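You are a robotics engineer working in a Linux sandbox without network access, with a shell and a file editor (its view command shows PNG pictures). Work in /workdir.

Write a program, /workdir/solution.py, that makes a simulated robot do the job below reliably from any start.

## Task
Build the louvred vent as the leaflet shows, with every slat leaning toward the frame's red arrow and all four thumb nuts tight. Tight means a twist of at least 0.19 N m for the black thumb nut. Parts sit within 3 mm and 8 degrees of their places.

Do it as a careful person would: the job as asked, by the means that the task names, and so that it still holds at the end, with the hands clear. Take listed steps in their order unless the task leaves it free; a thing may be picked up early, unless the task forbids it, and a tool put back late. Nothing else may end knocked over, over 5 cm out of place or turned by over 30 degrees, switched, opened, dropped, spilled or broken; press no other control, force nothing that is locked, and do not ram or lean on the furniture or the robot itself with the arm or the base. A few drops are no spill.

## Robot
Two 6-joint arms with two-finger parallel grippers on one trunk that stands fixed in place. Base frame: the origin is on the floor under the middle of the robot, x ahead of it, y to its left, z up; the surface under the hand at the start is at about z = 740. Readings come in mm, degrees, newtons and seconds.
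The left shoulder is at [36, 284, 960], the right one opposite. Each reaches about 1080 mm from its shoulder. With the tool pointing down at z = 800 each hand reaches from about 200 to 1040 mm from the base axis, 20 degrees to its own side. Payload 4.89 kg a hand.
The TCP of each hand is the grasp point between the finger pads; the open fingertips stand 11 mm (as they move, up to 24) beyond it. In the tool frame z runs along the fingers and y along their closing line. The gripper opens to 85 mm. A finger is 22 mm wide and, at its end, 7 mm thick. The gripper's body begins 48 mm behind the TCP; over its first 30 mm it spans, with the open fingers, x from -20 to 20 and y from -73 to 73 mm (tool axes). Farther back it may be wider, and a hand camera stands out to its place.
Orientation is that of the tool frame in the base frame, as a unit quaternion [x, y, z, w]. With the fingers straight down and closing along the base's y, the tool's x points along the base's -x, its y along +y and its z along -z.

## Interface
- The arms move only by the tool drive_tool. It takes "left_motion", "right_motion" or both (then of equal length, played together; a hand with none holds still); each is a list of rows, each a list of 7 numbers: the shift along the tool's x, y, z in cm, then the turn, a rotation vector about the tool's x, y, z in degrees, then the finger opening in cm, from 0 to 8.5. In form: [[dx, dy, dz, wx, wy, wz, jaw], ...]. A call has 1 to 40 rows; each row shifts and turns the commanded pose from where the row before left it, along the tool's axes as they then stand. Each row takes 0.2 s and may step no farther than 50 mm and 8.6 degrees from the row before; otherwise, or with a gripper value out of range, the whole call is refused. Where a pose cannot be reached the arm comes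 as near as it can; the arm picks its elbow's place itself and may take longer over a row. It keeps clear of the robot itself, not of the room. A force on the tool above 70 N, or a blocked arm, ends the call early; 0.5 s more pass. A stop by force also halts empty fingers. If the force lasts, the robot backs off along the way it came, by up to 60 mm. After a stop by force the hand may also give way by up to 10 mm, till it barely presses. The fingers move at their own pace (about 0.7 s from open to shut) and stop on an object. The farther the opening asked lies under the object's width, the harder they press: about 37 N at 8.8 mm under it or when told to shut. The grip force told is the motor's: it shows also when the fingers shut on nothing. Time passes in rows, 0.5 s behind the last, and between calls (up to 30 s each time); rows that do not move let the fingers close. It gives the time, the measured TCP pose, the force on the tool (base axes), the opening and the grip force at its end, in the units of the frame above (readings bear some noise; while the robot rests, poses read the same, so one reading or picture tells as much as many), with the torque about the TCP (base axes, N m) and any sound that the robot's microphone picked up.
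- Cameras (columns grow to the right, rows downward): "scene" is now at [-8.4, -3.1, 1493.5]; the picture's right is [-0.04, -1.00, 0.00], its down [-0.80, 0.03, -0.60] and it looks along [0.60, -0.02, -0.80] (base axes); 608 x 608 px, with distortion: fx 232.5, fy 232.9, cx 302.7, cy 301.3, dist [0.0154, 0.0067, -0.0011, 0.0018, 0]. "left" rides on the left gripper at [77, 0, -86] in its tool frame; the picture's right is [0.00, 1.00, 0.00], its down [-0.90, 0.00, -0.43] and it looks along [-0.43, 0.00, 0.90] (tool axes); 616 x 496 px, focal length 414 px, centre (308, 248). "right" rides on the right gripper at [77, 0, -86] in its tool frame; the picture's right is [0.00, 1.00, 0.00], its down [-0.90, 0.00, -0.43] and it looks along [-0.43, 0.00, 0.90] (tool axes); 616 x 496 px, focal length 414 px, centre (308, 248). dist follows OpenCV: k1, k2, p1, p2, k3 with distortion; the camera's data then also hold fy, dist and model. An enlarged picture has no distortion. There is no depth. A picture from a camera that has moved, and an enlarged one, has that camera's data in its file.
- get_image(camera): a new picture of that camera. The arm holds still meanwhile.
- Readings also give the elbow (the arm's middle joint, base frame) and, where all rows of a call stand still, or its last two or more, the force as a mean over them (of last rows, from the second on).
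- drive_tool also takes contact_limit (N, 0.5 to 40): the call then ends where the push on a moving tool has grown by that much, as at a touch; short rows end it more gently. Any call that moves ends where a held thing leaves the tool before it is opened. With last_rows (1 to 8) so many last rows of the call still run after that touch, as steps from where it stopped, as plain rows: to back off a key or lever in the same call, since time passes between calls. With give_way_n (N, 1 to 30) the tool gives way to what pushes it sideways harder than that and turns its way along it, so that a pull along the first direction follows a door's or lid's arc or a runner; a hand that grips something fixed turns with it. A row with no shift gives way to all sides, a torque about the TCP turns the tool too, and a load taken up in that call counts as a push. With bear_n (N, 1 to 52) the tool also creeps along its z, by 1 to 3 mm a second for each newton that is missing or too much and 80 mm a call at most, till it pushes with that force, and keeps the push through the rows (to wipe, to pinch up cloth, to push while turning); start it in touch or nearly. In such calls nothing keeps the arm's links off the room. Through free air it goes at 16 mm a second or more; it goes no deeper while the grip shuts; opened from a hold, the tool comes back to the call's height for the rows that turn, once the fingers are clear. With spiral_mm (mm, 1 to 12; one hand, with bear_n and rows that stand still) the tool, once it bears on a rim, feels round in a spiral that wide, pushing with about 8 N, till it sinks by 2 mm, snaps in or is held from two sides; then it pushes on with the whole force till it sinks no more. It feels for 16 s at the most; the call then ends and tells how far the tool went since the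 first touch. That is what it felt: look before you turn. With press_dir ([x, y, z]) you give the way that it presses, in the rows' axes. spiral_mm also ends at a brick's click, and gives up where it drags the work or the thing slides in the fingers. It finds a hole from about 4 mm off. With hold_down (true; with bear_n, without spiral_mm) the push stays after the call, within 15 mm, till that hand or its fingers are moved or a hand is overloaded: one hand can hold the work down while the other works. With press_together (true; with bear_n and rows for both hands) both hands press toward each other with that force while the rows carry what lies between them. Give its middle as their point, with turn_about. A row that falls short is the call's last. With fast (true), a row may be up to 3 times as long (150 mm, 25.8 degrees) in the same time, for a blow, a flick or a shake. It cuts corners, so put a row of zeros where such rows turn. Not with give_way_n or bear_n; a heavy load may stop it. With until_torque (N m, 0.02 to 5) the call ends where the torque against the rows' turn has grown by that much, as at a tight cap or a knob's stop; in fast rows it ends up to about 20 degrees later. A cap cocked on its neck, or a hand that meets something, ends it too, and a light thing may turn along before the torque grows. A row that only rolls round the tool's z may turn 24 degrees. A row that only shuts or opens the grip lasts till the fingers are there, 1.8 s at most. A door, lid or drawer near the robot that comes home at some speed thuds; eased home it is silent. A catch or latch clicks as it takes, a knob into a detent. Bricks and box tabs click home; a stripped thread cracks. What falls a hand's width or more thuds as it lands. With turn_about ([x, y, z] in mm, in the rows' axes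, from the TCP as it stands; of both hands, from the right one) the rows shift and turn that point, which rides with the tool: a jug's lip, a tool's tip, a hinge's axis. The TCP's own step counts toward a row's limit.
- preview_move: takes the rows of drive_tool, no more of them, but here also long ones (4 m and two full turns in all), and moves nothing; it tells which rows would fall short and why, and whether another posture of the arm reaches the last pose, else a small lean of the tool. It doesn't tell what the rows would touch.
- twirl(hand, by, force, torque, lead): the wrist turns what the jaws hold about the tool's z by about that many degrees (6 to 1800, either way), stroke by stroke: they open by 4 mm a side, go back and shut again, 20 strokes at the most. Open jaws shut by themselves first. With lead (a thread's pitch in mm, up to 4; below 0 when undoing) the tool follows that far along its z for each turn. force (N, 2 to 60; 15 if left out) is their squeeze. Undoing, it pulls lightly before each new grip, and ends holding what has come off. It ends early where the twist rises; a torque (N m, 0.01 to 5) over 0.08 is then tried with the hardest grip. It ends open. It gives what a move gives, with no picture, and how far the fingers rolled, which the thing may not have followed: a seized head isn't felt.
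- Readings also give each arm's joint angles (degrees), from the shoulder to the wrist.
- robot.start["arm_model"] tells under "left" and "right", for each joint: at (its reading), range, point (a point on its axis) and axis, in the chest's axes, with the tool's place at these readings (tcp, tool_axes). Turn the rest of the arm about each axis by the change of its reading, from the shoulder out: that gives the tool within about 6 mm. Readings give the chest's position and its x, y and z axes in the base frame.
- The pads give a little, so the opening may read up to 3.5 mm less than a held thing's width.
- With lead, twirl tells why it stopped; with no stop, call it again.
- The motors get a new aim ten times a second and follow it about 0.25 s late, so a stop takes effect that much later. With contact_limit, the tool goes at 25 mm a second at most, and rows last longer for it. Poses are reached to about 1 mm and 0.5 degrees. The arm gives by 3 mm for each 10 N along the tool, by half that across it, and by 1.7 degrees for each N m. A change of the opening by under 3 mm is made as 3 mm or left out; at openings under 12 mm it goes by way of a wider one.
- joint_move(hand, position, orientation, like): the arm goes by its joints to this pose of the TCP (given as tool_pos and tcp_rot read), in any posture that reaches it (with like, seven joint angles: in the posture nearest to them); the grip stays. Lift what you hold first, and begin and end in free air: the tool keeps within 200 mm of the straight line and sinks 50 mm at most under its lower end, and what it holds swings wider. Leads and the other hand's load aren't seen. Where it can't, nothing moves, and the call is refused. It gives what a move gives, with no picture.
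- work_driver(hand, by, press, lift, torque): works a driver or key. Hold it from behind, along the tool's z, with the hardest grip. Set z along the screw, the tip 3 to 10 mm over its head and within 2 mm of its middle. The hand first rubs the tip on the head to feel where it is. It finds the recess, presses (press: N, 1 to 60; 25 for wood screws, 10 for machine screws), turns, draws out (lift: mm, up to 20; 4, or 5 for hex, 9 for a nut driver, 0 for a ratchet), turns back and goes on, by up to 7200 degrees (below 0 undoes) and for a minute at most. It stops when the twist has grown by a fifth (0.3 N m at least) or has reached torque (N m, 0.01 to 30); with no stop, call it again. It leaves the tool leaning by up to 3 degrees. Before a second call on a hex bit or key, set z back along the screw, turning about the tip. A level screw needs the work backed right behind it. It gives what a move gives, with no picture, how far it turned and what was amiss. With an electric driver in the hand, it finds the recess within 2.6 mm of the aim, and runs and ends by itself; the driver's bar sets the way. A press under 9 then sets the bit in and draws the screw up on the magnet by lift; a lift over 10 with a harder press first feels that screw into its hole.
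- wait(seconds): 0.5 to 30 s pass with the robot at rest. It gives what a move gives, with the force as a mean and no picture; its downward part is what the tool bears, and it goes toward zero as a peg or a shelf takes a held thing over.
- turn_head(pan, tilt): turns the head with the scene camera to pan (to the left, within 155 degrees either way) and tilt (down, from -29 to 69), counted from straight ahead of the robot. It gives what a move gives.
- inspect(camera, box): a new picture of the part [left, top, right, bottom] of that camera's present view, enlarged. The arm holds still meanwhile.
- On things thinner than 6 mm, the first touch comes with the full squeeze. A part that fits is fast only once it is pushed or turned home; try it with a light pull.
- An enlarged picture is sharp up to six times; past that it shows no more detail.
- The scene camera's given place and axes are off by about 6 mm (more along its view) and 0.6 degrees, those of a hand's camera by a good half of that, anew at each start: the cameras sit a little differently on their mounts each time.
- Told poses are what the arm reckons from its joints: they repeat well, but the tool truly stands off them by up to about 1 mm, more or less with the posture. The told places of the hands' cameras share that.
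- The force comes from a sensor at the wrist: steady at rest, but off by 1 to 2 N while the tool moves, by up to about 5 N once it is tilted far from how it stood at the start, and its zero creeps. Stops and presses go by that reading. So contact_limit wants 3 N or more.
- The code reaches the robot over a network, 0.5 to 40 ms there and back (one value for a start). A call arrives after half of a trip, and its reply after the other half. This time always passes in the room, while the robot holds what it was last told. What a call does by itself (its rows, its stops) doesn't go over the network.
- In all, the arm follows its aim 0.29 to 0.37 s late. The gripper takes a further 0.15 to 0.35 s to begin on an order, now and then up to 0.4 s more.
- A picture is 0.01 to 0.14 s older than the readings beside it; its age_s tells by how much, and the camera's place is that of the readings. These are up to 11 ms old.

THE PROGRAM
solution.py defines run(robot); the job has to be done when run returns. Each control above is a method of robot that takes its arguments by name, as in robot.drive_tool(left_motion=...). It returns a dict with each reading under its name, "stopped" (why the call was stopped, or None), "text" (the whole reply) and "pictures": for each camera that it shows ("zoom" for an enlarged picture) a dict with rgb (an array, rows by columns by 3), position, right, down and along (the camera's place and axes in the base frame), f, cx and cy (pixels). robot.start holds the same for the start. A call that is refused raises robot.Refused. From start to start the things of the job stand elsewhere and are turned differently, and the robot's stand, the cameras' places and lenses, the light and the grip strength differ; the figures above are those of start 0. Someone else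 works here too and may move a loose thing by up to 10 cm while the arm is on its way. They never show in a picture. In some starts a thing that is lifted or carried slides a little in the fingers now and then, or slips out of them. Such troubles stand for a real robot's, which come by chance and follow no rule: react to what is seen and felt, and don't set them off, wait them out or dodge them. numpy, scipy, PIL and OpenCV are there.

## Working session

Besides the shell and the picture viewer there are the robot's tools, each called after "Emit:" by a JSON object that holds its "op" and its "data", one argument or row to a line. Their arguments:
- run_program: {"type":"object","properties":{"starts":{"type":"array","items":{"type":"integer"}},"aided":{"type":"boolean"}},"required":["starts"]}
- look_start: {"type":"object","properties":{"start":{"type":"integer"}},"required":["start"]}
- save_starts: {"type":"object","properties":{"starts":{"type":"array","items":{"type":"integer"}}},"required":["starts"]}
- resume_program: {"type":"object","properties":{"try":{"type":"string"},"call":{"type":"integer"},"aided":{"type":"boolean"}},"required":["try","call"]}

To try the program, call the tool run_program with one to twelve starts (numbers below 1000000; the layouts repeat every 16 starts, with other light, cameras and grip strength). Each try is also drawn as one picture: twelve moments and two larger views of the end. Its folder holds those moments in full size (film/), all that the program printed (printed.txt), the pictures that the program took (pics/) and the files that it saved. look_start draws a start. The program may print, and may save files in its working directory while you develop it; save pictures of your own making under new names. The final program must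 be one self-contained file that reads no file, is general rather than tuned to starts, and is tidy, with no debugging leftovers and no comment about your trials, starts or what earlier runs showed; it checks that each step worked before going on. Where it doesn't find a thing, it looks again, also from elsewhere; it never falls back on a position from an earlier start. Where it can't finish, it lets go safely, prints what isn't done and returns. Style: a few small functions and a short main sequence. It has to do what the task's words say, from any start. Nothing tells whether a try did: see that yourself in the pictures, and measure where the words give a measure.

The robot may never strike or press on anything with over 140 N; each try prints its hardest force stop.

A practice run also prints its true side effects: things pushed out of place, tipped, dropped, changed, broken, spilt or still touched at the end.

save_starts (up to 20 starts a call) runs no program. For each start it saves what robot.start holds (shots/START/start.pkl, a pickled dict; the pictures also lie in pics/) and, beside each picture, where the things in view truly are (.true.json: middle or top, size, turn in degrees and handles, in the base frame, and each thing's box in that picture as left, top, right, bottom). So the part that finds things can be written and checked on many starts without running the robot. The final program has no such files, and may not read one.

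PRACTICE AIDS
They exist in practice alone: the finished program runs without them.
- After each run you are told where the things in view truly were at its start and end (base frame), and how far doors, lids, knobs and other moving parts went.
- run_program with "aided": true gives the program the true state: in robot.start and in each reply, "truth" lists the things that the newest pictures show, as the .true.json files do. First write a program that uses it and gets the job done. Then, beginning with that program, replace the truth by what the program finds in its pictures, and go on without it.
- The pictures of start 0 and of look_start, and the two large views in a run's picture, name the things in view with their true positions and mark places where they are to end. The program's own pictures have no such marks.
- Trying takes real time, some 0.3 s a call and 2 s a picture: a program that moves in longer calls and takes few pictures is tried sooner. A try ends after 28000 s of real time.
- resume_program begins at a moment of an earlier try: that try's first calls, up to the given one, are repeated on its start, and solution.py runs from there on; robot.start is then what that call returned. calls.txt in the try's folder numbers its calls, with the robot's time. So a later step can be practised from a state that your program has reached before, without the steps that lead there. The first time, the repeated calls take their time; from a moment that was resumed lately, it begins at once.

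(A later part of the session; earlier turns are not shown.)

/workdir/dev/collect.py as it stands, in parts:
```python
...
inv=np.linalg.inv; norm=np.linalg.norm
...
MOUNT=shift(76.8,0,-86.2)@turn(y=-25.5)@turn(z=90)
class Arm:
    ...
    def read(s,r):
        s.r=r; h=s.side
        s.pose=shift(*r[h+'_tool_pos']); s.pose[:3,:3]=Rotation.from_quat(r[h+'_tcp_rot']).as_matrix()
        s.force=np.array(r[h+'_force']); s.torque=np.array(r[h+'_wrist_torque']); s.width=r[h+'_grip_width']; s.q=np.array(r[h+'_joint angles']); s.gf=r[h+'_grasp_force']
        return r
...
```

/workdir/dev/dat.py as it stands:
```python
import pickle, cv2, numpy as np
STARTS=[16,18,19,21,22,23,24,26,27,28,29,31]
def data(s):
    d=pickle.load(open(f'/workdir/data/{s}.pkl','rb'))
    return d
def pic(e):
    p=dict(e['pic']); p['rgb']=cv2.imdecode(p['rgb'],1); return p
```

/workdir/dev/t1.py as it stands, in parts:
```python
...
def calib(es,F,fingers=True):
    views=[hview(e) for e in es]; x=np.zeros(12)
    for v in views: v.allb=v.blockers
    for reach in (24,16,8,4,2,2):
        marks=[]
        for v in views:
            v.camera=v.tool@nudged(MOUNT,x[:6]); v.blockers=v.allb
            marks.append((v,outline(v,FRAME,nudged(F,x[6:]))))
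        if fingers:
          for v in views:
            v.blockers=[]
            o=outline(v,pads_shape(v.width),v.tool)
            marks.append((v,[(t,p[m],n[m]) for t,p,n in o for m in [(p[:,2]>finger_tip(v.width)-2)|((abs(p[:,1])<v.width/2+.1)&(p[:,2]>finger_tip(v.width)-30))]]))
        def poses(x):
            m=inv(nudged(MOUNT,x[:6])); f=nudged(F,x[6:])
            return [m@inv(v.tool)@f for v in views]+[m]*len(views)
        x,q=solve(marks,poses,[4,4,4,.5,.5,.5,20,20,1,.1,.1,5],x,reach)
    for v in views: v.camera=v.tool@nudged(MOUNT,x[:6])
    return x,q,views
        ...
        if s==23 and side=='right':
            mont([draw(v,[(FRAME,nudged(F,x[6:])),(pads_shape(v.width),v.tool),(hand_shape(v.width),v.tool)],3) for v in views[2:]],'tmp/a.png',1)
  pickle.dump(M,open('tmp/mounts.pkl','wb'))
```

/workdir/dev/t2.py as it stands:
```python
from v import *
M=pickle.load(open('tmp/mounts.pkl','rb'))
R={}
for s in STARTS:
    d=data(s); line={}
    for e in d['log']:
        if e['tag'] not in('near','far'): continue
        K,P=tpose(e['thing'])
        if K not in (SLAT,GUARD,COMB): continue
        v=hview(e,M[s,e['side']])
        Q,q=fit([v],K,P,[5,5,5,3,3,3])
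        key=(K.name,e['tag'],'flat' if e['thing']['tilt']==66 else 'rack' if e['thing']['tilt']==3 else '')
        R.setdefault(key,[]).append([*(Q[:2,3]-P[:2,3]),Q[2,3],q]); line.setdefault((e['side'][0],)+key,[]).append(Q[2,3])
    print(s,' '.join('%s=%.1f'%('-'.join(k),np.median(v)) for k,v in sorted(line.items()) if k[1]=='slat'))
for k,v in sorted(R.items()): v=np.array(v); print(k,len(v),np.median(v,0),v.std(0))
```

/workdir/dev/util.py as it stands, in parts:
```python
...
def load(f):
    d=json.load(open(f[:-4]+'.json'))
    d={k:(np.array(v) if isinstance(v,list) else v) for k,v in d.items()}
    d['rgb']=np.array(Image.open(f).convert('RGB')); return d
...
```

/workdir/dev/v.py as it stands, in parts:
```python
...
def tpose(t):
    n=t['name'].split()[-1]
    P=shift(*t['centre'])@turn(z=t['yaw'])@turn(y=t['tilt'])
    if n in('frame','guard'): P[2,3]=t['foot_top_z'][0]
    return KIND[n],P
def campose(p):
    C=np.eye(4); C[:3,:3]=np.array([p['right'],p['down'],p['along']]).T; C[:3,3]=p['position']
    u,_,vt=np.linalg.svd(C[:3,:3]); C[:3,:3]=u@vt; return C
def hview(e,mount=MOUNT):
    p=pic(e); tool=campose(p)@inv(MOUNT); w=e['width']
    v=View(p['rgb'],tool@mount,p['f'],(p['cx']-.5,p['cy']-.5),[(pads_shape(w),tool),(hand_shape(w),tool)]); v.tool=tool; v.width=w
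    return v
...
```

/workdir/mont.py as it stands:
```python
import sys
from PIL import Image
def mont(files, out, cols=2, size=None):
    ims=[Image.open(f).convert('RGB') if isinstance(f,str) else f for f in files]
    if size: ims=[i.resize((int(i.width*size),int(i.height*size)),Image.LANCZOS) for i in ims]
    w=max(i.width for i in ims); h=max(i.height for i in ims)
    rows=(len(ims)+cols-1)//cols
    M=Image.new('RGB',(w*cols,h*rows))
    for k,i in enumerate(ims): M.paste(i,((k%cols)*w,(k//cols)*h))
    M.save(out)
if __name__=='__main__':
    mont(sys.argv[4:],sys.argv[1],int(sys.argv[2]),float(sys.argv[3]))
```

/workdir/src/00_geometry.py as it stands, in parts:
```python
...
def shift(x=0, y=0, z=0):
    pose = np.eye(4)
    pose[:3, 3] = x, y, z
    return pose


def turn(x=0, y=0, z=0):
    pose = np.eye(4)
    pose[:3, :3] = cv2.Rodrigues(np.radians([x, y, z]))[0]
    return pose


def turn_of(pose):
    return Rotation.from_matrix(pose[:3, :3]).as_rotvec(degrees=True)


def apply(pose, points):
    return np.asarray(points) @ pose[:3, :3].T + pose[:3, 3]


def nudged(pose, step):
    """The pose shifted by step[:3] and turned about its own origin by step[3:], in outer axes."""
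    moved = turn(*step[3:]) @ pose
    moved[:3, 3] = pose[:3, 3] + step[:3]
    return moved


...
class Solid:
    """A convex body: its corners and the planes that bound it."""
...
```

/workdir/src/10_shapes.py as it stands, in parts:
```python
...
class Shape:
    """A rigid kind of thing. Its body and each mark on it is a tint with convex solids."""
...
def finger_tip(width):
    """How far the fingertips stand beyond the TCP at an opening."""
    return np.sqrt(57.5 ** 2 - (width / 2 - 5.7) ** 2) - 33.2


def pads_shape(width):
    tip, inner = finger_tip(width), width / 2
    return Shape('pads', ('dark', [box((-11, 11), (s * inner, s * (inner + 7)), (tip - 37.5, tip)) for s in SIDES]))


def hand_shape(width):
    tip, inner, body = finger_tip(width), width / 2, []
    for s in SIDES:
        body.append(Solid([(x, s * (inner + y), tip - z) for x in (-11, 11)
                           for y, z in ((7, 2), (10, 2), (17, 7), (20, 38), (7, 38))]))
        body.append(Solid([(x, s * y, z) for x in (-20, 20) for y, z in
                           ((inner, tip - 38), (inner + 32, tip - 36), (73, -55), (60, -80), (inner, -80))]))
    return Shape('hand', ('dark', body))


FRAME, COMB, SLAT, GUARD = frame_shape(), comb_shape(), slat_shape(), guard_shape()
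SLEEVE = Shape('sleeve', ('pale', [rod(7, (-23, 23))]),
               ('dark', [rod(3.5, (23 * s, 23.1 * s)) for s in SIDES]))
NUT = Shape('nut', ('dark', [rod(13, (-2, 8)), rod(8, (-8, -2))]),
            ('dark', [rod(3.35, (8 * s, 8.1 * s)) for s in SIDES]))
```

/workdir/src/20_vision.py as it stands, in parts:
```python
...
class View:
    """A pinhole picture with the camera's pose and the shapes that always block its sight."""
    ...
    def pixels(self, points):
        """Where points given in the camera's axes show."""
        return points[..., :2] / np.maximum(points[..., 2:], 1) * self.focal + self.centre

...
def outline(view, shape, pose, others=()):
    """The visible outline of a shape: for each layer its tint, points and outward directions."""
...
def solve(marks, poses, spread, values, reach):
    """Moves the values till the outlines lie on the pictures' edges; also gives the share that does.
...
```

View /workdir/tmp/a.png

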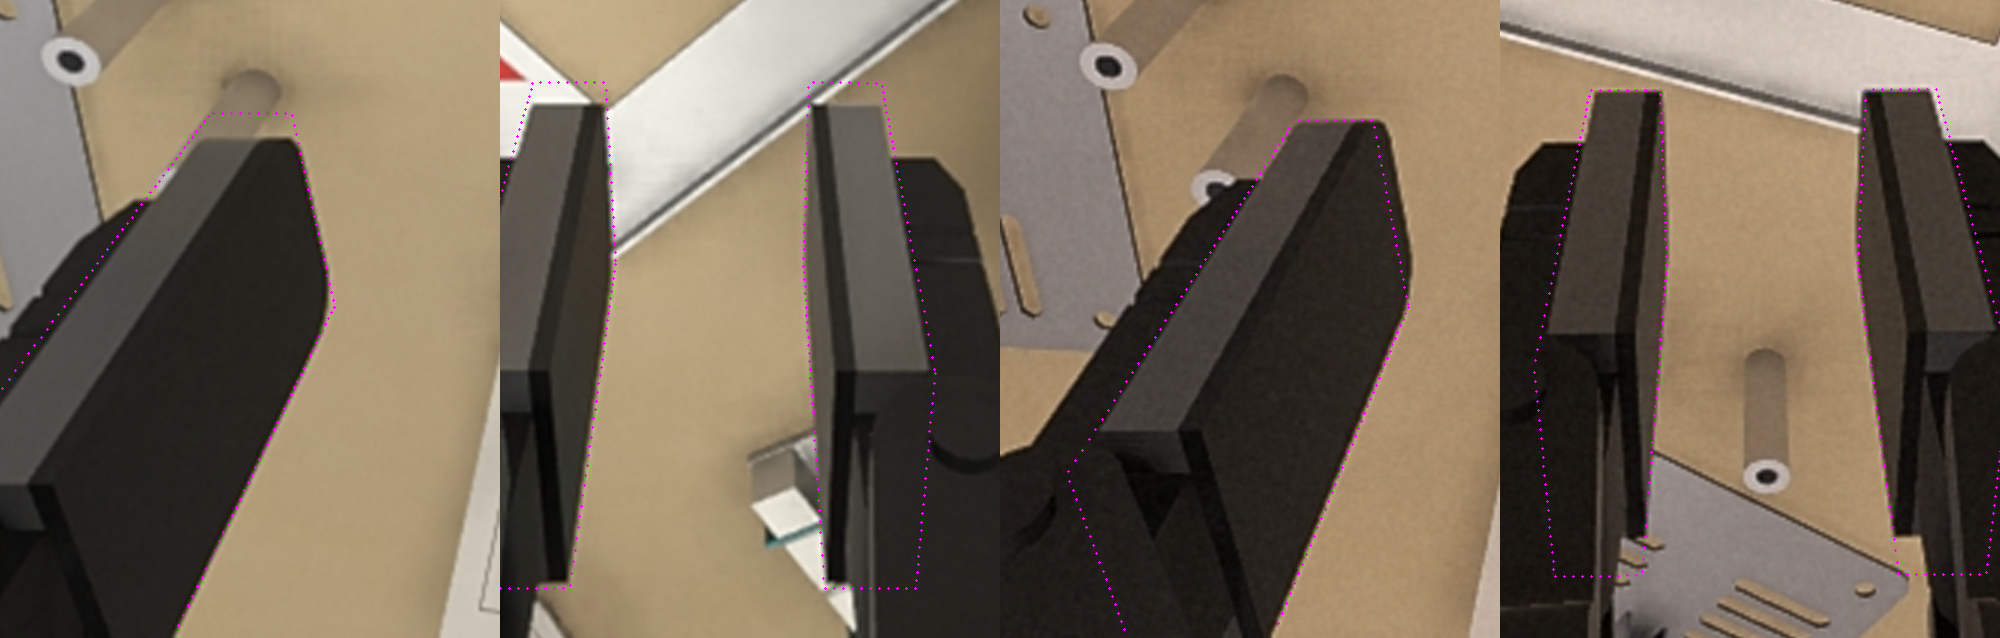

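```bash
cd /workdir && cat > dev/t4.py <<'EOF'
from v import *
for s in (19,22,29):
    d=data(s)
    for side in('left','right'):
        es=[e for e in d['log'] if e['side']==side]
        print(s,side)
        for e in es[:9]:
            C=campose(e['pic']); N=e['pose']@MOUNT
            print('  ',e['pose'][:3,3],'yaw %5.0f'%turn_of(e['pose']@turn(y=180))[2],C[:3,3]-N[:3,3],turn_of(C@inv(N)))
EOF
python dev/t4.py
```

```text
19 left
   [ 597.5 -165.7  967.8] yaw     0 [-0.8  0.2  0.2] [-0.04  0.05 -0.03]
   [ 614.3 -193.5  970.2] yaw    60 [-0.69 -0.04  0.28] [-0.    0.11 -0.09]
   [ 614.3 -136.2  970.5] yaw   -60 [-0.67  0.21 -0.02] [-0.03  0.06 -0.07]
   [651.1  52.3 965.3] yaw     0 [-0.63 -0.02  0.05] [ 0.03  0.04 -0.09]
   [683.3  53.6 875.7] yaw    -0 [-0.82 -0.33  0.14] [-0.03  0.   -0.03]
   [651.3 113.6 965.8] yaw     0 [-0.66 -0.44  0.21] [ 0.03  0.07 -0.  ]
   [683.3 112.8 876.3] yaw    -0 [-0.6  -0.21  0.2 ] [ 0.02  0.01 -0.05]
   [497.1 121.8 946.1] yaw     0 [-0.53 -0.24  0.15] [ 0.04  0.1  -0.07]
   [520.  113.  857.4] yaw   -87 [-1.01 -0.03 -0.04] [-0.02 -0.03  0.  ]
19 right
   [ 597.5 -166.2  968.6] yaw     0 [ 0.68  1.   -0.26] [-0.03 -0.03 -0.08]
   [ 614.5 -135.4  970. ] yaw   -60 [ 0.52  0.56 -0.15] [ 0.04  0.05 -0.07]
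   [ 614.  -193.6  970.3] yaw    60 [ 0.56  0.61 -0.64] [ 0.04 -0.04 -0.01]
   [ 587.5 -568.4  957.2] yaw     0 [ 0.09  0.91 -0.58] [ 0.05 -0.02 -0.13]
   [ 616.7 -562.3  869.4] yaw    40 [ 0.37  0.57 -0.17] [ 0.09  0.07 -0.14]
   [ 729.8 -504.4  948.8] yaw    -0 [ 0.52  0.77 -0.34] [ 0.08  0.13 -0.03]
   [ 755.2 -496.   857.1] yaw    86 [ 0.55  0.72 -0.01] [-0.01 -0.02  0.  ]
   [ 389.4 -437.9  957.4] yaw     0 [ 0.49  0.65 -0.18] [ 0.04  0.1  -0.13]
   [ 420.4 -432.6  870.5] yaw    40 [ 0.47  0.79 -0.55] [ 0.02  0.07 -0.04]
22 left
   [735.2 -87.5 966. ] yaw    -0 [ 0.95 -0.61  0.4 ] [ 0.08  0.12 -0.01]
   [ 751.  -115.7  970.2] yaw    60 [ 0.6  -0.5   0.22] [ 0.04 -0.05 -0.05]
   [751.  -57.8 970.4] yaw   -60 [ 1.31 -0.56  0.04] [-0.02 -0.02 -0.04]
   [801.6  53.  966.1] yaw    -0 [ 1.15 -0.53  0.09] [ 0.01  0.03 -0.1 ]
   [833.4  53.2 876.2] yaw    -0 [ 1.16 -0.14 -0.  ] [-0.13  0.01 -0.07]
   [801.9  83.8 965. ] yaw     0 [ 0.69 -0.31  0.52] [-0.03  0.08 -0.14]
   [833.   82.2 875.7] yaw     0 [ 0.85 -0.27 -0.01] [ 0.04 -0.03 -0.06]
   [567.7 103.  939.8] yaw    -0 [ 0.77 -0.53  0.35] [-0.    0.05  0.03]
   [591.5 109.2 851.5] yaw    86 [ 0.44 -0.29  0.18] [-0.02 -0.06 -0.13]
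22 right
   [734.9 -86.8 967.5] yaw     0 [-1.25 -0.35 -0.61] [-0.03 -0.02 -0.01]
   [750.9 -58.5 969.8] yaw   -60 [-1.11 -0.24 -0.1 ] [ 0.01  0.01 -0.12]
   [ 751.7 -115.7  970.2] yaw    60 [-1.22 -0.59 -0.1 ] [-0.02  0.04 -0.09]
   [ 632.6 -584.2  958.9] yaw    -0 [-1.63 -0.54 -0.55] [-0.1   0.01 -0.08]
   [ 663.5 -578.5  869.7] yaw    40 [-1.36 -0.52 -0.2 ] [ 0.03  0.03 -0.1 ]
   [ 845.3 -437.8  946.7] yaw    -0 [-1.42 -0.12 -0.06] [-0.  -0.  -0.1]
   [ 869.1 -429.7  858. ] yaw    82 [-1.55 -0.64 -0.28] [0.03 0.03 0.02]
   [ 702.4 -304.9  960.1] yaw    -0 [-1.13 -0.43 -0.45] [-0.06  0.04 -0.02]
   [ 732.7 -298.6  870.4] yaw    40 [-1.24 -0.46 -0.54] [ 0.09  0.04 -0.12]
29 left
   [678.6  14.1 966.5] yaw    -0 [-0.47 -0.68  0.45] [0.1  0.05 0.05]
   [695.3 -13.4 970. ] yaw    60 [-0.85 -0.57 -0.03] [ 0.07 -0.07  0.01]
   [695.4  44.  970.4] yaw   -60 [-0.27 -0.84  0.04] [0.09 0.09 0.02]
   [456.1  51.6 940.5] yaw    -0 [-0.5  -0.95  0.3 ] [0.1  0.03 0.06]
   [480.6  44.4 851.5] yaw   -77 [-0.62 -0.84  0.44] [0.17 0.01 0.1 ]
   [700.7 203.5 965.9] yaw    -0 [-0.5  -1.25  0.2 ] [0.13 0.06 0.06]
   [734.  203.2 877. ] yaw     0 [-0.5  -0.52  0.1 ] [0.13 0.06 0.01]
   [700.9 232.9 964.8] yaw    -0 [-0.36 -0.75  0.11] [ 0.09 -0.02  0.06]
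   [733.7 233.7 876.6] yaw     0 [-0.4  -0.78  0.1 ] [0.1  0.06 0.05]
29 right
   [679.4  14.4 968.2] yaw     0 [-0.52  1.05 -0.56] [ 0.13 -0.02  0.1 ]
   [695.6  43.5 969.7] yaw   -60 [-0.43  1.65 -0.06] [0.04 0.   0.  ]
   [695.7 -13.9 970.1] yaw    60 [-0.52  1.09 -0.22] [ 0.06 -0.01 -0.01]
   [ 695.7 -261.1  947.7] yaw    -0 [-0.2   1.39 -0.3 ] [ 0.09 -0.01  0.09]
   [ 721.8 -252.4  857.9] yaw    89 [-0.23  1.23 -0.43] [0.15 0.05 0.09]
   [ 478.1 -139.8  959.3] yaw    -0 [-0.43  1.02 -0.14] [0.06 0.01 0.09]
   [ 508.6 -134.1  869.2] yaw    40 [-0.22  1.53 -0.15] [ 0.03 -0.03  0.02]
   [ 437.2 -137.5  960.2] yaw    -0 [-0.29  1.07  0.06] [0.13 0.11 0.11]
   [ 467.1 -132.1  869.4] yaw    40 [-0.3   1.19 -0.29] [ 0.07  0.04 -0.  ]
```

```bash
cd /workdir && cat > dev/t5.py <<'EOF'
from v import *
import v as V
def hv(e,mode,mount=MOUNT):
    p=pic(e); tool=campose(p)@inv(MOUNT); w=e['width']
    if mode=='tool': tool=e['pose'].copy()
    if mode=='mix': tool[:3,3]=e['pose'][:3,3]
    v=View(p['rgb'],tool@mount,p['f'],(p['cx']-.5,p['cy']-.5),[(pads_shape(w),tool),(hand_shape(w),tool)]); v.tool=tool; v.width=w
    return v
def calib(es,F,mode,dz=-3.5,free=1e-3):
    views=[hv(e,mode) for e in es]; x=np.zeros(12+3*len(views))
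    for v in views: v.allb=v.blockers
    for reach in (24,16,8,4,2,2):
        marks=[]
        for v in views:
            v.camera=v.tool@nudged(MOUNT,x[:6]); v.blockers=v.allb
            marks.append((v,outline(v,FRAME,nudged(F,x[6:12]))))
        for v in views:
            v.blockers=[]
            o=outline(v,pads_shape(v.width),v.tool@shift(z=dz))
            for s in SIDES:
              marks.append((v,[(t,p[m],n[m]) for t,p,n in o for m in [(p[:,1]*s>0)&((p[:,2]>finger_tip(v.width)-.1)|((abs(p[:,1])<v.width/2+.1)&(p[:,2]>finger_tip(v.width)-28)))]]))
        def poses(x):
            m=inv(nudged(MOUNT,x[:6])); f=nudged(F,x[6:12])
            return [m@inv(v.tool)@f for v in views]+[m@shift(0,s*x[12+3*i]+x[14+3*i],dz+x[13+3*i]) for i in range(len(views)) for s in SIDES]
        x,q=solve(marks,poses,[4,4,4,.5,.5,.5,20,20,.01,.01,.01,5]+[free]*3*len(views),x,reach)
    for v in views: v.camera=v.tool@nudged(MOUNT,x[:6])
    return x,q,views
if __name__=='__main__':
 for mode in ('cam','tool','mix'):
  X=[];Q=[]
  for s in STARTS:
    d=data(s); F=tpose([t for t in d['things'] if 'frame' in t['name']][0])[1]
    for side in ('left','right'):
        es=[e for e in d['log'] if e['tag']=='cal' and e['side']==side]
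        x,q,views=calib(es,F,mode,free=2); X.append(x); Q.append(q)
        if mode=='tool': print(s,side[0],x[:8],x[11].round(2),x[12:],[e['width'] for e in es])
  X=np.array(X); print(mode,np.mean(Q),'\n mean',X.mean(0),'\n sd',X.std(0),'\n l-r',(X[::2]-X[1::2]).std(0)[6:12])
EOF
python dev/t5.py
```

```text
cam 0.8278928973590309 
 mean [-0.61  0.15  1.52  0.03  0.11 -0.07  0.07 -0.03  0.    0.    0.   -0.03 -0.17  4.08  0.07 -0.05  0.31  0.06 -0.21  0.45 -0.05] 
 sd [1.85 2.06 4.15 0.19 0.24 0.15 0.84 0.94 0.   0.   0.   0.37 0.13 0.46 0.37 0.09 0.5  0.39 0.2  0.67 0.41] 
 l-r [1.3  1.36 0.   0.   0.   0.15]
16 l [ 0.52  0.32 -0.79  0.21 -0.12  0.01 -0.28 -0.08] 0.33 [-0.    4.21  0.01 -0.07  0.65  0.02 -0.06  0.61  0.05] [85.1, 20.5, 50.5]
16 r [ 2.24  1.34 -1.83 -0.47  0.08 -0.16  0.12  1.75] 0.44 [-0.13  4.81  0.05 -0.04  0.98  0.01 -0.1   1.    0.01] [85.1, 20.5, 50.5]
18 l [-0.65 -2.66  1.98  0.25 -0.23 -0.16  0.31 -0.3 ] -0.59 [-0.26  3.79  0.83 -0.21 -0.05  0.69 -0.11 -0.12  0.88] [85.3, 20.4, 50.4]
18 r [ 0.7  -1.41 -0.85  0.06  0.02  0.14  1.07 -0.39] -0.27 [-0.18  4.15  0.45  0.09  0.28  0.49 -0.47  0.16 -0.08] [85.3, 19.6, 49.6]
19 l [-2.6   3.36  8.72  0.04  0.06 -0.08  0.48 -0.18] 0.4 [-0.15  3.76 -0.15  0.09 -0.12 -0.2  -0.   -0.02 -0.12] [85.1, 19.5, 49.5]
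19 r [-0.4  -1.97  2.15 -0.16  0.36  0.24 -0.48 -0.55] 0.33 [-0.02  4.03 -0.06 -0.13  0.44 -0.03 -0.13  0.51 -0.08] [85.1, 20.5, 50.5]
21 l [-2.77  3.64  2.75 -0.08  0.08 -0.01  0.4  -0.  ] 0.63 [-0.06  5.   -0.47 -0.08  1.32 -0.53 -0.07  1.3  -0.49] [85.1, 20.5, 50.4]
21 r [ 2.9  -2.8   6.01  0.18  0.17 -0.03 -0.79 -0.08] 0.42 [-0.08  3.82  0.14  0.02  0.34  0.17  0.05  0.31  0.15] [85.1, 19.6, 49.5]
22 l [-0.75  1.24 -1.56 -0.09  0.37 -0.16  0.53  0.01] -0.24 [-0.27  3.56  0.23 -0.09 -0.34  0.13 -0.11 -0.26  0.26] [85.3, 20.3, 50.4]
22 r [-2.12  1.53 -2.31  0.22  0.3   0.04 -0.32  0.72] -0.09 [-0.18  3.65 -0.13  0.04 -0.18 -0.16 -0.48 -0.07 -0.57] [85.3, 19.5, 50.7]
23 l [-0.16  0.92 -0.08  0.    0.23 -0.07  0.36  0.2 ] -0.38 [ 0.08  4.88 -0.35 -0.07  1.28 -0.42  0.03  1.2  -0.33] [85.3, 20.1, 50.0]
23 r [-1.68 -0.01 -0.38  0.41  0.28  0.05 -0.02  0.03] -0.63 [-0.13  4.29  0.51 -0.06  0.73  0.55 -0.44  0.62  0.08] [85.3, 20.4, 50.3]
24 l [ 2.8   1.79  2.23  0.58  0.19  0.36  0.42 -0.65] -0.52 [-0.41  3.02  1.16 -0.21 -0.63  1.2  -0.32 -0.7   1.23] [85.2, 20.4, 50.4]
24 r [ 1.23 -1.28  0.54  0.27  0.31 -0.3   0.34 -0.58] -0.4 [-0.13  4.39  0.21 -0.02  0.72  0.26 -0.05  0.77  0.2 ] [85.2, 19.9, 49.9]
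26 l [-2.72 -0.08  6.3  -0.3   0.29  0.07 -0.87 -0.41] 0.37 [-0.35  4.02 -0.45 -0.06  0.08 -0.47 -0.12  0.   -0.42] [85.3, 20.0, 49.9]
26 r [ 0.73 -1.49 -1.24 -0.25 -0.05 -0.32 -0.71  0.2 ] 0.24 [-0.28  4.2  -0.35 -0.07  0.35 -0.32 -0.62  0.45 -0.8 ] [85.3, 19.7, 50.8]
27 l [-2.73  2.92  2.1   0.16  0.4  -0.32  0.37  0.15] -0.17 [-0.19  3.72 -0.24 -0.18 -0.06 -0.23 -0.22  0.01 -0.2 ] [85.2, 20.0, 50.0]
27 r [-3.73  1.1   7.21 -0.03 -0.11 -0.3  -0.27  0.39] -0.25 [-0.22  3.86 -0.38 -0.05  0.13 -0.39 -0.09  0.19 -0.39] [85.2, 20.4, 50.4]
28 l [-0.69  0.13  7.87 -0.32  0.62 -0.14 -0.27 -1.2 ] -0.29 [-0.41  4.28 -0.55 -0.03  0.35 -0.58 -0.16  0.34 -0.55] [85.2, 19.6, 49.6]
28 r [-3.24 -3.2   0.39  0.28  0.01  0.02 -0.36 -0.21] -0.51 [-0.18  4.17 -0.14  0.04  0.24 -0.05 -0.48  0.22 -0.64] [85.2, 19.6, 49.6]
29 l [-0.22  2.08  7.4  -0.06 -0.28 -0.19  0.18  0.32] 0.38 [ 0.06  4.81 -0.07  0.1   1.09 -0.09  0.02  1.12 -0.04] [85.1, 19.6, 49.7]
29 r [-0.17  0.61 -6.02  0.06 -0.23 -0.05  0.17  1.08] 0.52 [-0.    4.3   0.62 -0.03  0.66  0.61 -0.41  0.66  0.17] [85.1, 20.0, 50.0]
31 l [-1.39 -2.48  3.48  0.03  0.26  0.12 -0.58  0.24] -0.03 [-0.01  4.37  0.13 -0.03  0.8   0.1   0.02  0.75  0.17] [85.2, 20.4, 50.4]
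31 r [ 1.07 -0.89 -6.15 -0.04 -0.18 -0.21  0.99 -1.02] -0.11 [-0.2   5.02 -0.84  0.    1.16 -0.85 -0.44  1.16 -1.28] [85.2, 20.4, 50.4]
tool 0.8266249257305343 
 mean [-0.58  0.11  1.58  0.04  0.12 -0.06  0.03 -0.02  0.    0.    0.   -0.02 -0.16  4.17  0.01 -0.04  0.43 -0.   -0.2   0.43 -0.12] 
 sd [1.85 1.94 4.01 0.24 0.23 0.17 0.52 0.62 0.   0.   0.   0.39 0.13 0.48 0.45 0.08 0.52 0.46 0.2  0.5  0.51] 
 l-r [0.75 0.75 0.   0.   0.   0.17]
mix 0.831620053912574 
 mean [-0.6   0.16  1.59  0.04  0.12 -0.07  0.07  0.03  0.    0.    0.   -0.04 -0.16  4.17  0.05 -0.04  0.41  0.04 -0.21  0.41 -0.07] 
 sd [1.84 2.03 4.05 0.2  0.23 0.16 0.49 0.62 0.   0.   0.   0.36 0.13 0.44 0.34 0.08 0.47 0.34 0.22 0.45 0.4 ] 
 l-r [0.66 0.62 0.   0.   0.   0.14]
```

```bash
cd /workdir && cat > dev/t6.py <<'EOF'
from v import *
from t5 import calib
acc=[0,0,0];n=0
xs=np.arange(-20,20,.07); zs=np.arange(-45,8,.07)
for s in STARTS:
    d=data(s); F=tpose([t for t in d['things'] if 'frame' in t['name']][0])[1]
    for side in ('left','right'):
        es=[e for e in d['log'] if e['tag']=='cal' and e['side']==side]
        x,q,views=calib(es,F,'mix',free=2)
        if abs(x[16]-.4)>.25: continue
        for k,v in enumerate(views):
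          for sg in SIDES:
            X,Z=np.meshgrid(xs,zs); P=np.stack([X,0*X+sg*v.width/2+x[14+3*k],Z+finger_tip(v.width)],-1)
            im=cv2.remap(v.rgb,v.pixels(apply(inv(v.camera)@v.tool,P)).astype('f4'),None,cv2.INTER_LINEAR); acc[k]=acc[k]+im
        n+=2
ims=[]
for k in (0,2):
    im=(255*(acc[k]/n/255)**.6).astype('u1')
    for gx in (-11,0,11): im[::4,int((gx+20)/.07)]=(255,0,0)
    for gz in (0,-5,-10,-37.5): im[int((gz+45)/.07),::4]=(255,0,0)
    ims.append(Image.fromarray(im))
mont(ims,'tmp/a.png',2); print(n)
EOF
python dev/t6.py
```

```text
18
```

View /workdir/tmp/a.png

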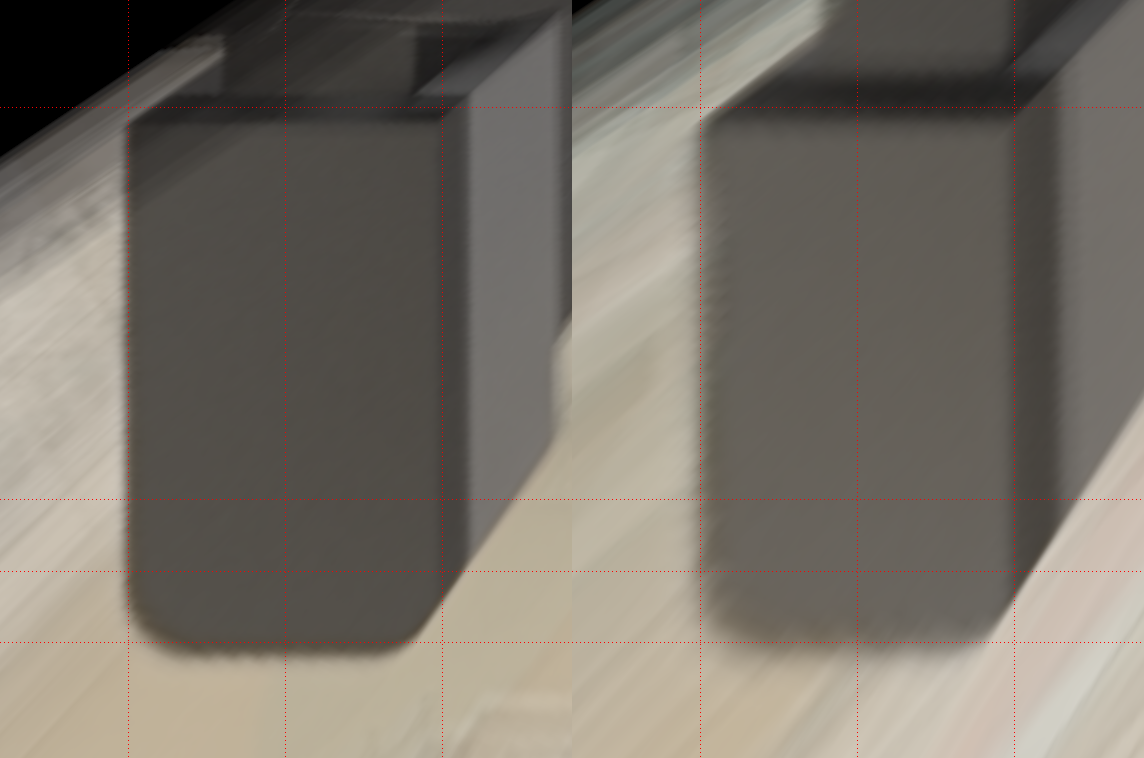

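```bash
cd /workdir && python - <<'EOF'
import re
s=open('src/10_shapes.py').read()
a=s.index('def pads_shape'); b=s.index('FRAME, COMB')
s=s[:a]+'''def pads_shape(width):
    rounded = [(6 + 5 * np.cos(a), 5 * np.sin(a) - 4.5) for a in np.radians(range(0, 91, 30))]
    return Shape('pads', ('dark', [
        Solid([(i * x, s * (width / 2 + y), finger_tip(width) + z)
               for x, z in [(11, -37), *rounded] for i in SIDES for y in (0, 6.7)]) for s in SIDES]))


def hand_shape(width):
    tip, inner, body = finger_tip(width), width / 2, []
    for s in SIDES:
        body.append(Solid([(x, s * (inner + y), tip - z) for x in (-7.5, 7.5)
                           for y, z in ((6, 6), (11.5, 6), (14, 14), (14, 38), (6, 38))]))
        body.append(Solid([(i * x, s * y, z) for i in SIDES for x, y, z in
                           ((14, inner + 2, tip - 40), (14, inner + 14, tip - 38), (14, inner + 34, tip - 44),
                            (20, 73, -60), (20, 60, -80), (20, inner / 2, -80))]))
    return Shape('hand', ('dark', body))


'''+s[b:]
open('src/10_shapes.py','w').write(s)
s=open('dev/v.py').read()
s=s.replace("tool=campose(p)@inv(MOUNT); w=","tool=campose(p)@inv(MOUNT); tool[:3,3]=e['pose'][:3,3]; w=")
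open('dev/v.py','w').write(s)
s=open('dev/t1.py').read()
s=s.replace("finger_tip(v.width)-2)","finger_tip(v.width)-6)").replace("20,20,1,.1,.1,5","20,20,.5,.02,.02,5").replace(",3) for v in views[2:]],'tmp/a.png',1)",",1) for v in views],'tmp/a.png',3)")
open('dev/t1.py','w').write(s)
EOF
python dev/t1.py; python dev/t2.py | tail -10
```

```text
16 l 3 [ 0.66  0.32 -1.07  0.23 -0.14  0.   -0.46 -0.09  0.41  0.    0.    0.18] 0.86 | [ 1.52  0.15  1.22 -0.03 -0.26  0.19] 0.85 0.3s
16 r 3 [ 2.57  1.32 -2.77 -0.49  0.05 -0.13  0.03  1.71  0.85  0.    0.    0.3 ] 0.87 | [ 1.36  0.44  1.69  0.07 -0.24  0.01] 0.86 0.3s
18 l 3 [-0.01 -4.13  1.82  0.06 -0.33 -0.34 -0.12 -0.45  0.4   0.    0.   -0.43] 0.84 | [ 0.56  1.65  0.67  0.12 -0.09  0.5 ] 0.84 0.3s
18 r 3 [ 1.09 -2.14 -1.15 -0.07 -0.01  0.08  0.71 -0.23  0.36  0.    0.   -0.24] 0.80 | [ 0.89  0.31  0.84  0.08 -0.15 -0.08] 0.80 0.3s
19 l 3 [-2.19  3.56  8.8   0.06 -0.   -0.07  0.16 -0.25  0.06  0.    0.    0.32] 0.87 | [ 0.53 -0.    0.16 -0.   -0.1  -0.  ] 0.86 0.3s
19 r 3 [-0.17 -2.13  1.94 -0.24  0.32  0.17 -0.42 -0.23  0.3   0.   -0.    0.33] 0.86 | [ 0.47  0.68  0.5   0.14 -0.08 -0.1 ] 0.86 0.4s
21 l 3 [-2.55  4.65  1.65  0.08  0.04  0.15  0.11 -0.29  1.06 -0.    0.    0.43] 0.81 | [ 2.01 -1.51  2.06 -0.18 -0.35 -0.25] 0.80 0.4s
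21 r 3 [ 3.14 -3.09  6.12  0.12  0.09 -0.07 -0.76 -0.16  0.11  0.    0.    0.37] 0.86 | [ 0.46  0.33  0.22  0.05 -0.08  0.02] 0.86 0.4s
22 l 3 [-0.05  0.85 -1.54 -0.13  0.26 -0.21  0.37  0.1   0.38 -0.   -0.   -0.24] 0.88 | [-0.28  0.1   0.27 -0.05  0.05  0.21] 0.88 0.3s
22 r 3 [-1.61  1.76 -2.24  0.26  0.2   0.05 -0.31  0.65  0.2  -0.   -0.   -0.18] 0.87 | [-0.15 -0.32  0.19 -0.02  0.03 -0.1 ] 0.87 0.3s
23 l 3 [-0.33  1.44 -0.88  0.08  0.28 -0.04  0.61 -0.24  0.76 -0.    0.   -0.49] 0.83 | [ 2.08 -0.67  1.86 -0.18 -0.36  0.2 ] 0.82 0.3s
23 r 3 [-1.39 -0.85 -0.92  0.31  0.22 -0.05  0.48 -0.33  0.61 -0.    0.   -0.63] 0.88 | [ 0.8   0.02  1.06 -0.01 -0.14  0.04] 0.88 0.3s
24 l 3 [ 4.14 -0.5   2.53  0.23 -0.09  0.03  0.66 -0.45  0.32 -0.    0.   -0.19] 0.81 | [-1.03  1.83 -0.12  0.2   0.17  0.36] 0.79 0.3s
24 r 3 [ 1.6  -1.75 -0.02  0.23  0.23 -0.41  0.76 -0.62  0.71  0.    0.   -0.26] 0.86 | [ 0.92  0.84  1.24 -0.01 -0.16  0.47] 0.86 0.3s
26 l 3 [-1.81  0.54  5.97 -0.25  0.1   0.13 -0.62  0.16  0.71  0.   -0.    0.34] 0.82 | [ 0.14 -0.39  0.74 -0.05 -0.03 -0.04] 0.80 0.3s
26 r 3 [ 1.5  -0.93 -1.83 -0.14 -0.19 -0.29 -0.41  0.66  0.92  0.   -0.    0.28] 0.85 | [-0.23 -0.06  1.03 -0.14  0.03  0.39] 0.85 0.3s
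27 l 3 [-2.12  3.31  1.93  0.21  0.32 -0.27  0.31  0.04  0.47 -0.   -0.   -0.28] 0.84 | [ 0.62 -0.1   0.81 -0.09 -0.11  0.21] 0.83 0.3s
27 r 3 [-3.25  1.75  6.97  0.08 -0.16 -0.25 -0.21  0.2   0.47  0.   -0.   -0.33] 0.88 | [ 0.39 -0.33  0.83 -0.02 -0.07 -0.09] 0.88 0.3s
28 l 3 [ 0.34  0.84  7.24 -0.22  0.43 -0.14 -0.3  -0.79  1.11  0.   -0.   -0.27] 0.90 | [-0.07  0.38  1.09  0.05  0.01  0.05] 0.90 0.3s
28 r 3 [-2.73 -3.19  0.3   0.28 -0.14 -0.06 -0.06 -0.01  0.46  0.   -0.   -0.38] 0.87 | [ 0.02  0.26  0.59 -0.05 -0.    0.29] 0.88 0.3s
29 l 3 [-0.21  1.93  6.77 -0.11 -0.3  -0.27  0.17  0.96  0.56  0.    0.    0.45] 0.81 | [ 1.35  1.26  1.17  0.15 -0.24  0.22] 0.81 0.3s
29 r 3 [-0.11 -0.39 -6.35 -0.08 -0.25 -0.15  0.23  1.49  0.43  0.    0.    0.59] 0.85 | [ 1.99  2.11  1.62  0.33 -0.34  0.1 ] 0.85 0.3s
31 l 3 [-1.24 -2.5   3.13  0.07  0.2   0.15 -0.45  0.1   0.43 -0.    0.    0.01] 0.85 | [ 1.17 -0.21  0.96 -0.02 -0.2  -0.05] 0.85 0.3s
31 r 3 [ 1.38  0.57 -7.27  0.16 -0.21 -0.06  1.08 -0.91  1.   -0.   -0.   -0.2 ] 0.85 | [ 1.26 -1.08  1.86 -0.16 -0.22 -0.06] 0.85 0.3s
('comb', 'far', '') 24 [ -0.54  -0.21 748.19   0.78] [0.56 0.42 0.51 0.04]
('comb', 'near', '') 24 [ -0.13  -0.36 741.63   0.61] [0.65 1.45 3.53 0.06]
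('guard', 'far', '') 12 [ -0.14   0.4  740.16   0.91] [0.51 0.88 0.27 0.02]
('guard', 'near', '') 12 [  0.1    0.18 739.82   0.92] [0.42 0.63 0.34 0.02]
('slat', 'far', '') 6 [  0.63   0.04 754.12   0.85] [0.75 0.68 9.12 0.06]
('slat', 'far', 'flat') 34 [  0.37   0.05 742.57   0.9 ] [0.57 0.49 0.64 0.02]
('slat', 'far', 'rack') 56 [  0.46   0.07 769.16   0.77] [0.31 0.25 0.28 0.05]
('slat', 'near', '') 6 [  0.37  -0.06 754.57   0.8 ] [0.79 0.76 8.31 0.03]
('slat', 'near', 'flat') 34 [  0.35  -0.08 742.66   0.84] [0.43 0.43 0.48 0.03]
('slat', 'near', 'rack') 56 [  0.37   0.06 769.83   0.74] [0.26 0.28 0.37 0.05]
```

View /workdir/tmp/a.png

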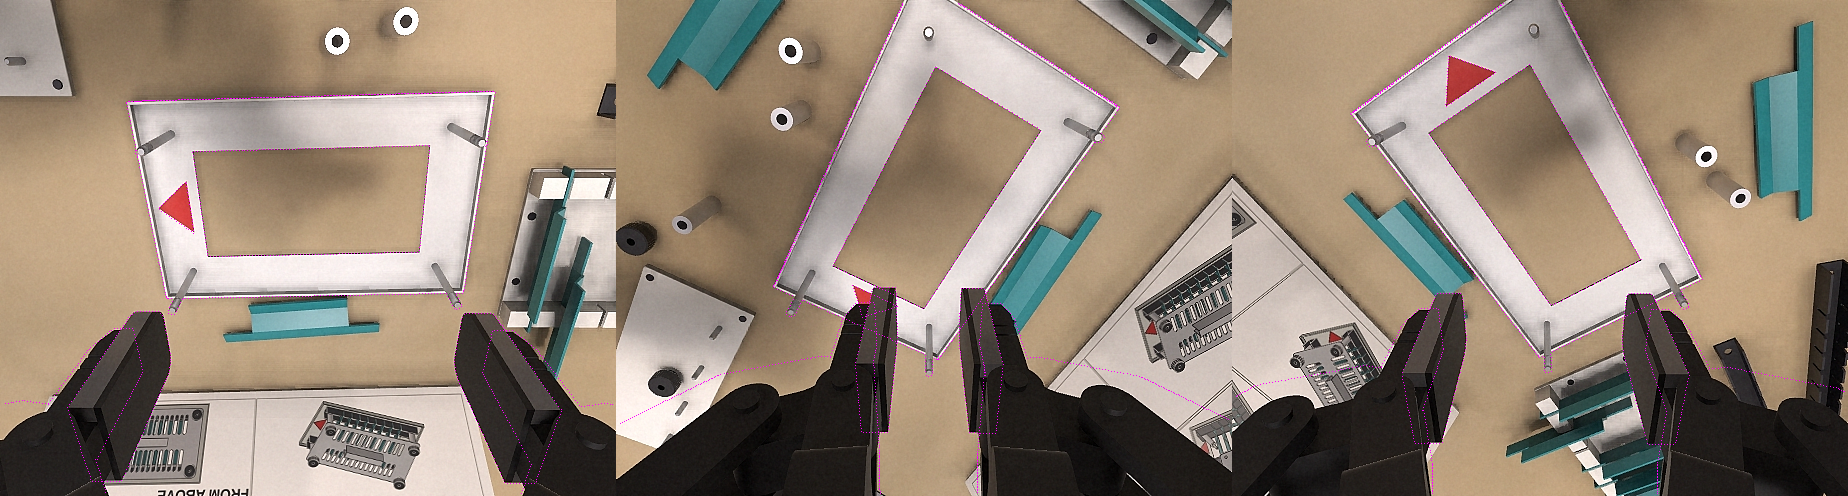

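```bash
cd /workdir && cat > dev/t7.py <<'EOF'
from v import *
from scipy.optimize import minimize
M=pickle.load(open('tmp/mounts.pkl','rb'))
s=23; d=data(s)
def rect(v,x0,x1,y0,y1,z,res=.4):
    X,Y=np.meshgrid(np.arange(x1,x0,-res),np.arange(y1,y0,-res),indexing='ij')
    im=cv2.remap(v.rgb,v.pixels(apply(inv(v.camera),np.stack([X,Y,0*X+z],-1))).astype('f4'),None,cv2.INTER_LINEAR)
    return im
def grid(im,x0,x1,y0,y1,cx,cy,res=.4):
    im=im.astype('u1').copy()
    for k in range(-200,201,20):
        r=int(round((x1-cx-k)/res)); c=int(round((y1-cy-k)/res))
        if 0<=r<im.shape[0]: im[r,::5]=(255,0,0); cv2.putText(im,str(k),(0,r),0,.35,(0,0,255))
        if 0<=c<im.shape[1]: im[::5,c]=(255,0,0); cv2.putText(im,str(k),(c,10),0,.35,(0,0,255))
    return Image.fromarray(im)
vs=[hview(e,M[s,e['side']]) for e in d['log'] if e['tag'] in('far','near') and e['thing']['tilt']==3]
print([v.camera[:3,3] for v in vs])
B=(585,765,24,304)
for z in range(740,775,2):
    a=[cv2.Laplacian(cv2.GaussianBlur(rect(v,598,622,100,230,z)[...,0],(0,0),2),-1) for v in vs]
    b=[cv2.Laplacian(cv2.GaussianBlur(rect(v,630,660,272,290,z)[...,0],(0,0),2),-1) for v in vs[::2]]
    print(z,np.mean(a,0).std().round(3),np.mean(b,0).std().round(3))
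mont([grid(rect(vs[4],*B,z),*B,675,164) for z in (746,762)],'tmp/a.png',2)
EOF
python dev/t7.py
```

```text
[array([ 574.19,   54.12, 1052.37]), array([606.91,  55.23, 963.72]), array([ 632.4 ,   85.01, 1052.35]), array([665.86,  84.39, 963.54]), array([ 574.2 ,  145.14, 1050.89]), array([606.22, 146.03, 964.16]), array([ 574.42,  175.46, 1053.18]), array([606.82, 174.05, 963.76]), array([ 575.8 ,  219.5 , 1052.14]), array([606.19, 218.21, 963.41])]
740 0.731 1.284
742 0.711 1.439
744 0.695 1.609
746 0.692 1.749
748 0.72 1.579
750 0.785 1.38
752 0.876 1.262
754 1.006 1.187
756 1.207 1.106
758 1.445 1.013
760 1.628 1.001
762 1.659 0.941
764 1.48 0.857
766 1.287 0.754
768 1.153 0.734
770 1.059 0.725
772 0.973 0.65
774 0.884 0.64
```

View /workdir/tmp/a.png

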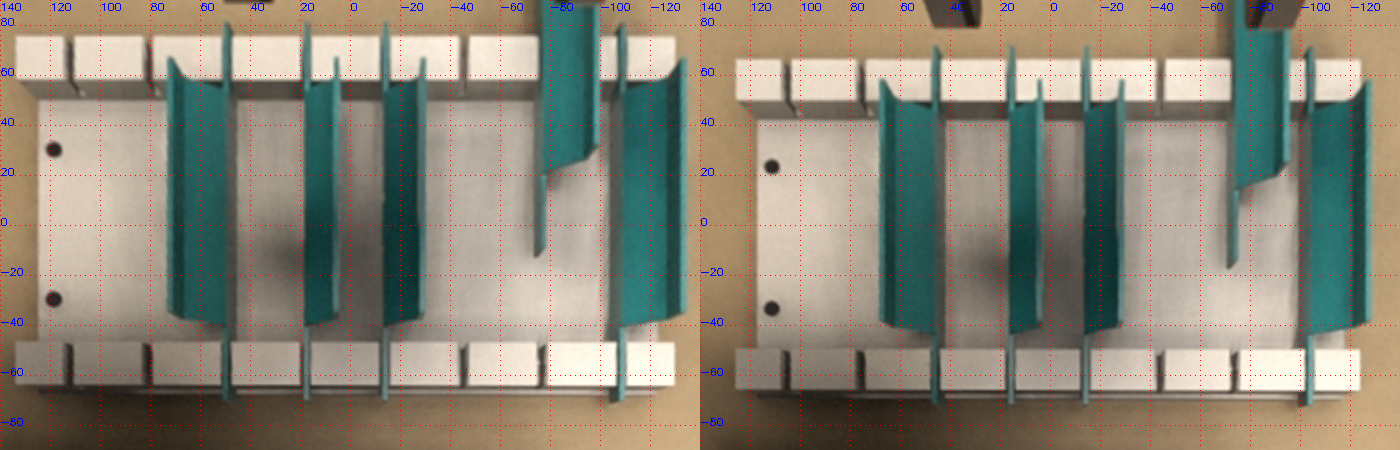

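```bash
cd /workdir && cat > src/25_survey.py <<'EOF'


# ---------------------------------------------------------------- finding things on the table

WOOD = np.float32([190, 165, 125])


def balanced(rgb):
    """The picture with exposure and colour cast set so that the table has its usual colour."""
    red, green, blue = np.moveaxis(rgb[::4, ::4].astype('f4'), 2, 0)
    wood = (red > 1.2 * blue) & (green > 1.12 * blue) & (red > 70)
    return rgb * (WOOD / np.median(rgb[::4, ::4][wood], 0) if wood.mean() > .05 else 1)


def camera_pose(picture):
    pose = shift(*picture['position'])
    axes = np.transpose([picture['right'], picture['down'], picture['along']])
    pose[:3, :3] = Rotation.from_matrix(axes).as_matrix()
    return pose


def top_view(pictures, error):
    """Enlarged scene pictures joined into one view straight down, a millimetre to the pixel."""
    eye = pictures[0]['position']
    camera, focal = shift(*eye) @ turn(x=180) @ turn(z=90), eye[2] - TABLE
    centre, size = (720 - eye[1], 1200 - eye[0]), (1560, 900)
    total, weight = 0, 1e-6
    for picture in pictures:
        rows, columns = picture['rgb'].shape[:2]
        warp = (lens(picture['f'], picture['cx'] - .5, picture['cy'] - .5)
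                @ (inv(camera_pose(picture)) @ camera)[:3, :3] @ inv(lens(focal, *centre)))
        blend = np.outer(np.hanning(rows), np.hanning(columns))[..., None] ** 2
        tile = np.dstack([balanced(picture['rgb']) * blend, blend]).astype('f4')
        tile = cv2.warpPerspective(tile, inv(warp), size)
        total, weight = total + tile[..., :3], weight + tile[..., 3:]
    return View(total / weight, error @ camera, focal, centre)


def lens(focal, cx, cy):
    return np.array([[focal, 0, cx], [0, focal, cy], [0, 0, 1]])
EOF
cat > dev/t8.py <<'EOF'
from v import *
def top(s):
    d=data(s); v=top_view([pic(e) for e in d['log'] if e['tag']=='zoom'],np.eye(4))
    items=[tpose(t) for t in d['things']]; items=[(k,p) for k,p in items if k in(FRAME,GUARD,COMB)]
    x=np.zeros(6); C=v.camera
    for reach in (30,20,16,8,4,2,2):
        v.camera=nudged(C,x)
        x,q=solve([(v,outline(v,k,p)) for k,p in items],lambda x:[inv(nudged(C,x))@p for k,p in items],[6,6,6,.6,.6,.6],x,reach)
    v.camera=nudged(C,x); v.error=v.camera@inv(C); print(s,x,q); return d,v
def rect(v,T,hx,hy,res=.4):
    X,Y=np.meshgrid(np.arange(hx,-hx,-res),np.arange(hy,-hy,-res),indexing='ij')
    im=cv2.remap(v.rgb,v.pixels(apply(inv(v.camera)@T,np.stack([X,Y,0*X],-1))).astype('f4'),None,cv2.INTER_LINEAR).clip(0,255).astype('u1')
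    for k in range(-400,401,20):
        r=int(round((hx-k)/res)); c=int(round((hy-k)/res))
        if 0<=r<im.shape[0]: im[r,::5]=(255,0,0); cv2.putText(im,str(k),(0,r),0,.35,(0,0,255))
        if 0<=c<im.shape[1]: im[::5,c]=(255,0,0); cv2.putText(im,str(k),(c,10),0,.35,(0,0,255))
    return Image.fromarray(im)
def bp(v,px,z):
    d=v.camera[:3,:3]@[*((np.array(px)-v.centre)/v.focal),1]; return v.camera[:3,3]+d*(z-v.camera[2,3])/d[2]
if __name__=='__main__':
    E={}
    for s in STARTS: d,v=top(s); E[s]=v.error
    pickle.dump(E,open('tmp/errors.pkl','wb'))
    d,v=top(29); Image.fromarray(v.rgb.clip(0,255).astype('u1')).save('tmp/a.png')
EOF
python dev/t8.py
```

```text
16 [ 0.93 -0.6  -2.63 -0.2   0.3  -0.26] 0.7823014621147193
18 [ 2.85  9.38 -0.93  0.17  0.07 -0.35] 0.7718063335609417
19 [13.36  4.08 -2.95 -0.08  0.36  0.14] 0.7312279303033697
21 [ 8.03 -2.79 -7.64 -0.43 -0.18  0.25] 0.7465638282177177
22 [-5.64  5.82  0.33 -0.7  -0.33  0.05] 0.7343731572058569
23 [-7.43 -2.53  4.96  0.16  0.31 -0.56] 0.7790369925227117
24 [ 7.2   6.1   7.86 -0.09  0.45 -0.33] 0.7574310004182977
26 [ 2.72  4.08  3.17 -0.34  0.06  0.17] 0.741187241333217
27 [ 1.02  1.21  2.41  0.08  0.42 -0.07] 0.7621814237357308
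28 [-4.32  5.18  9.5  -0.24 -0.96 -0.2 ] 0.8072868751335436
29 [ 7.72  5.54  3.16 -0.04  0.03 -0.4 ] 0.7346176527914124
31 [-1.91 13.05 10.39  0.16  0.55  0.04] 0.7764370050747001
29 [ 7.72  5.54  3.16 -0.04  0.03 -0.4 ] 0.7346176527914124
```

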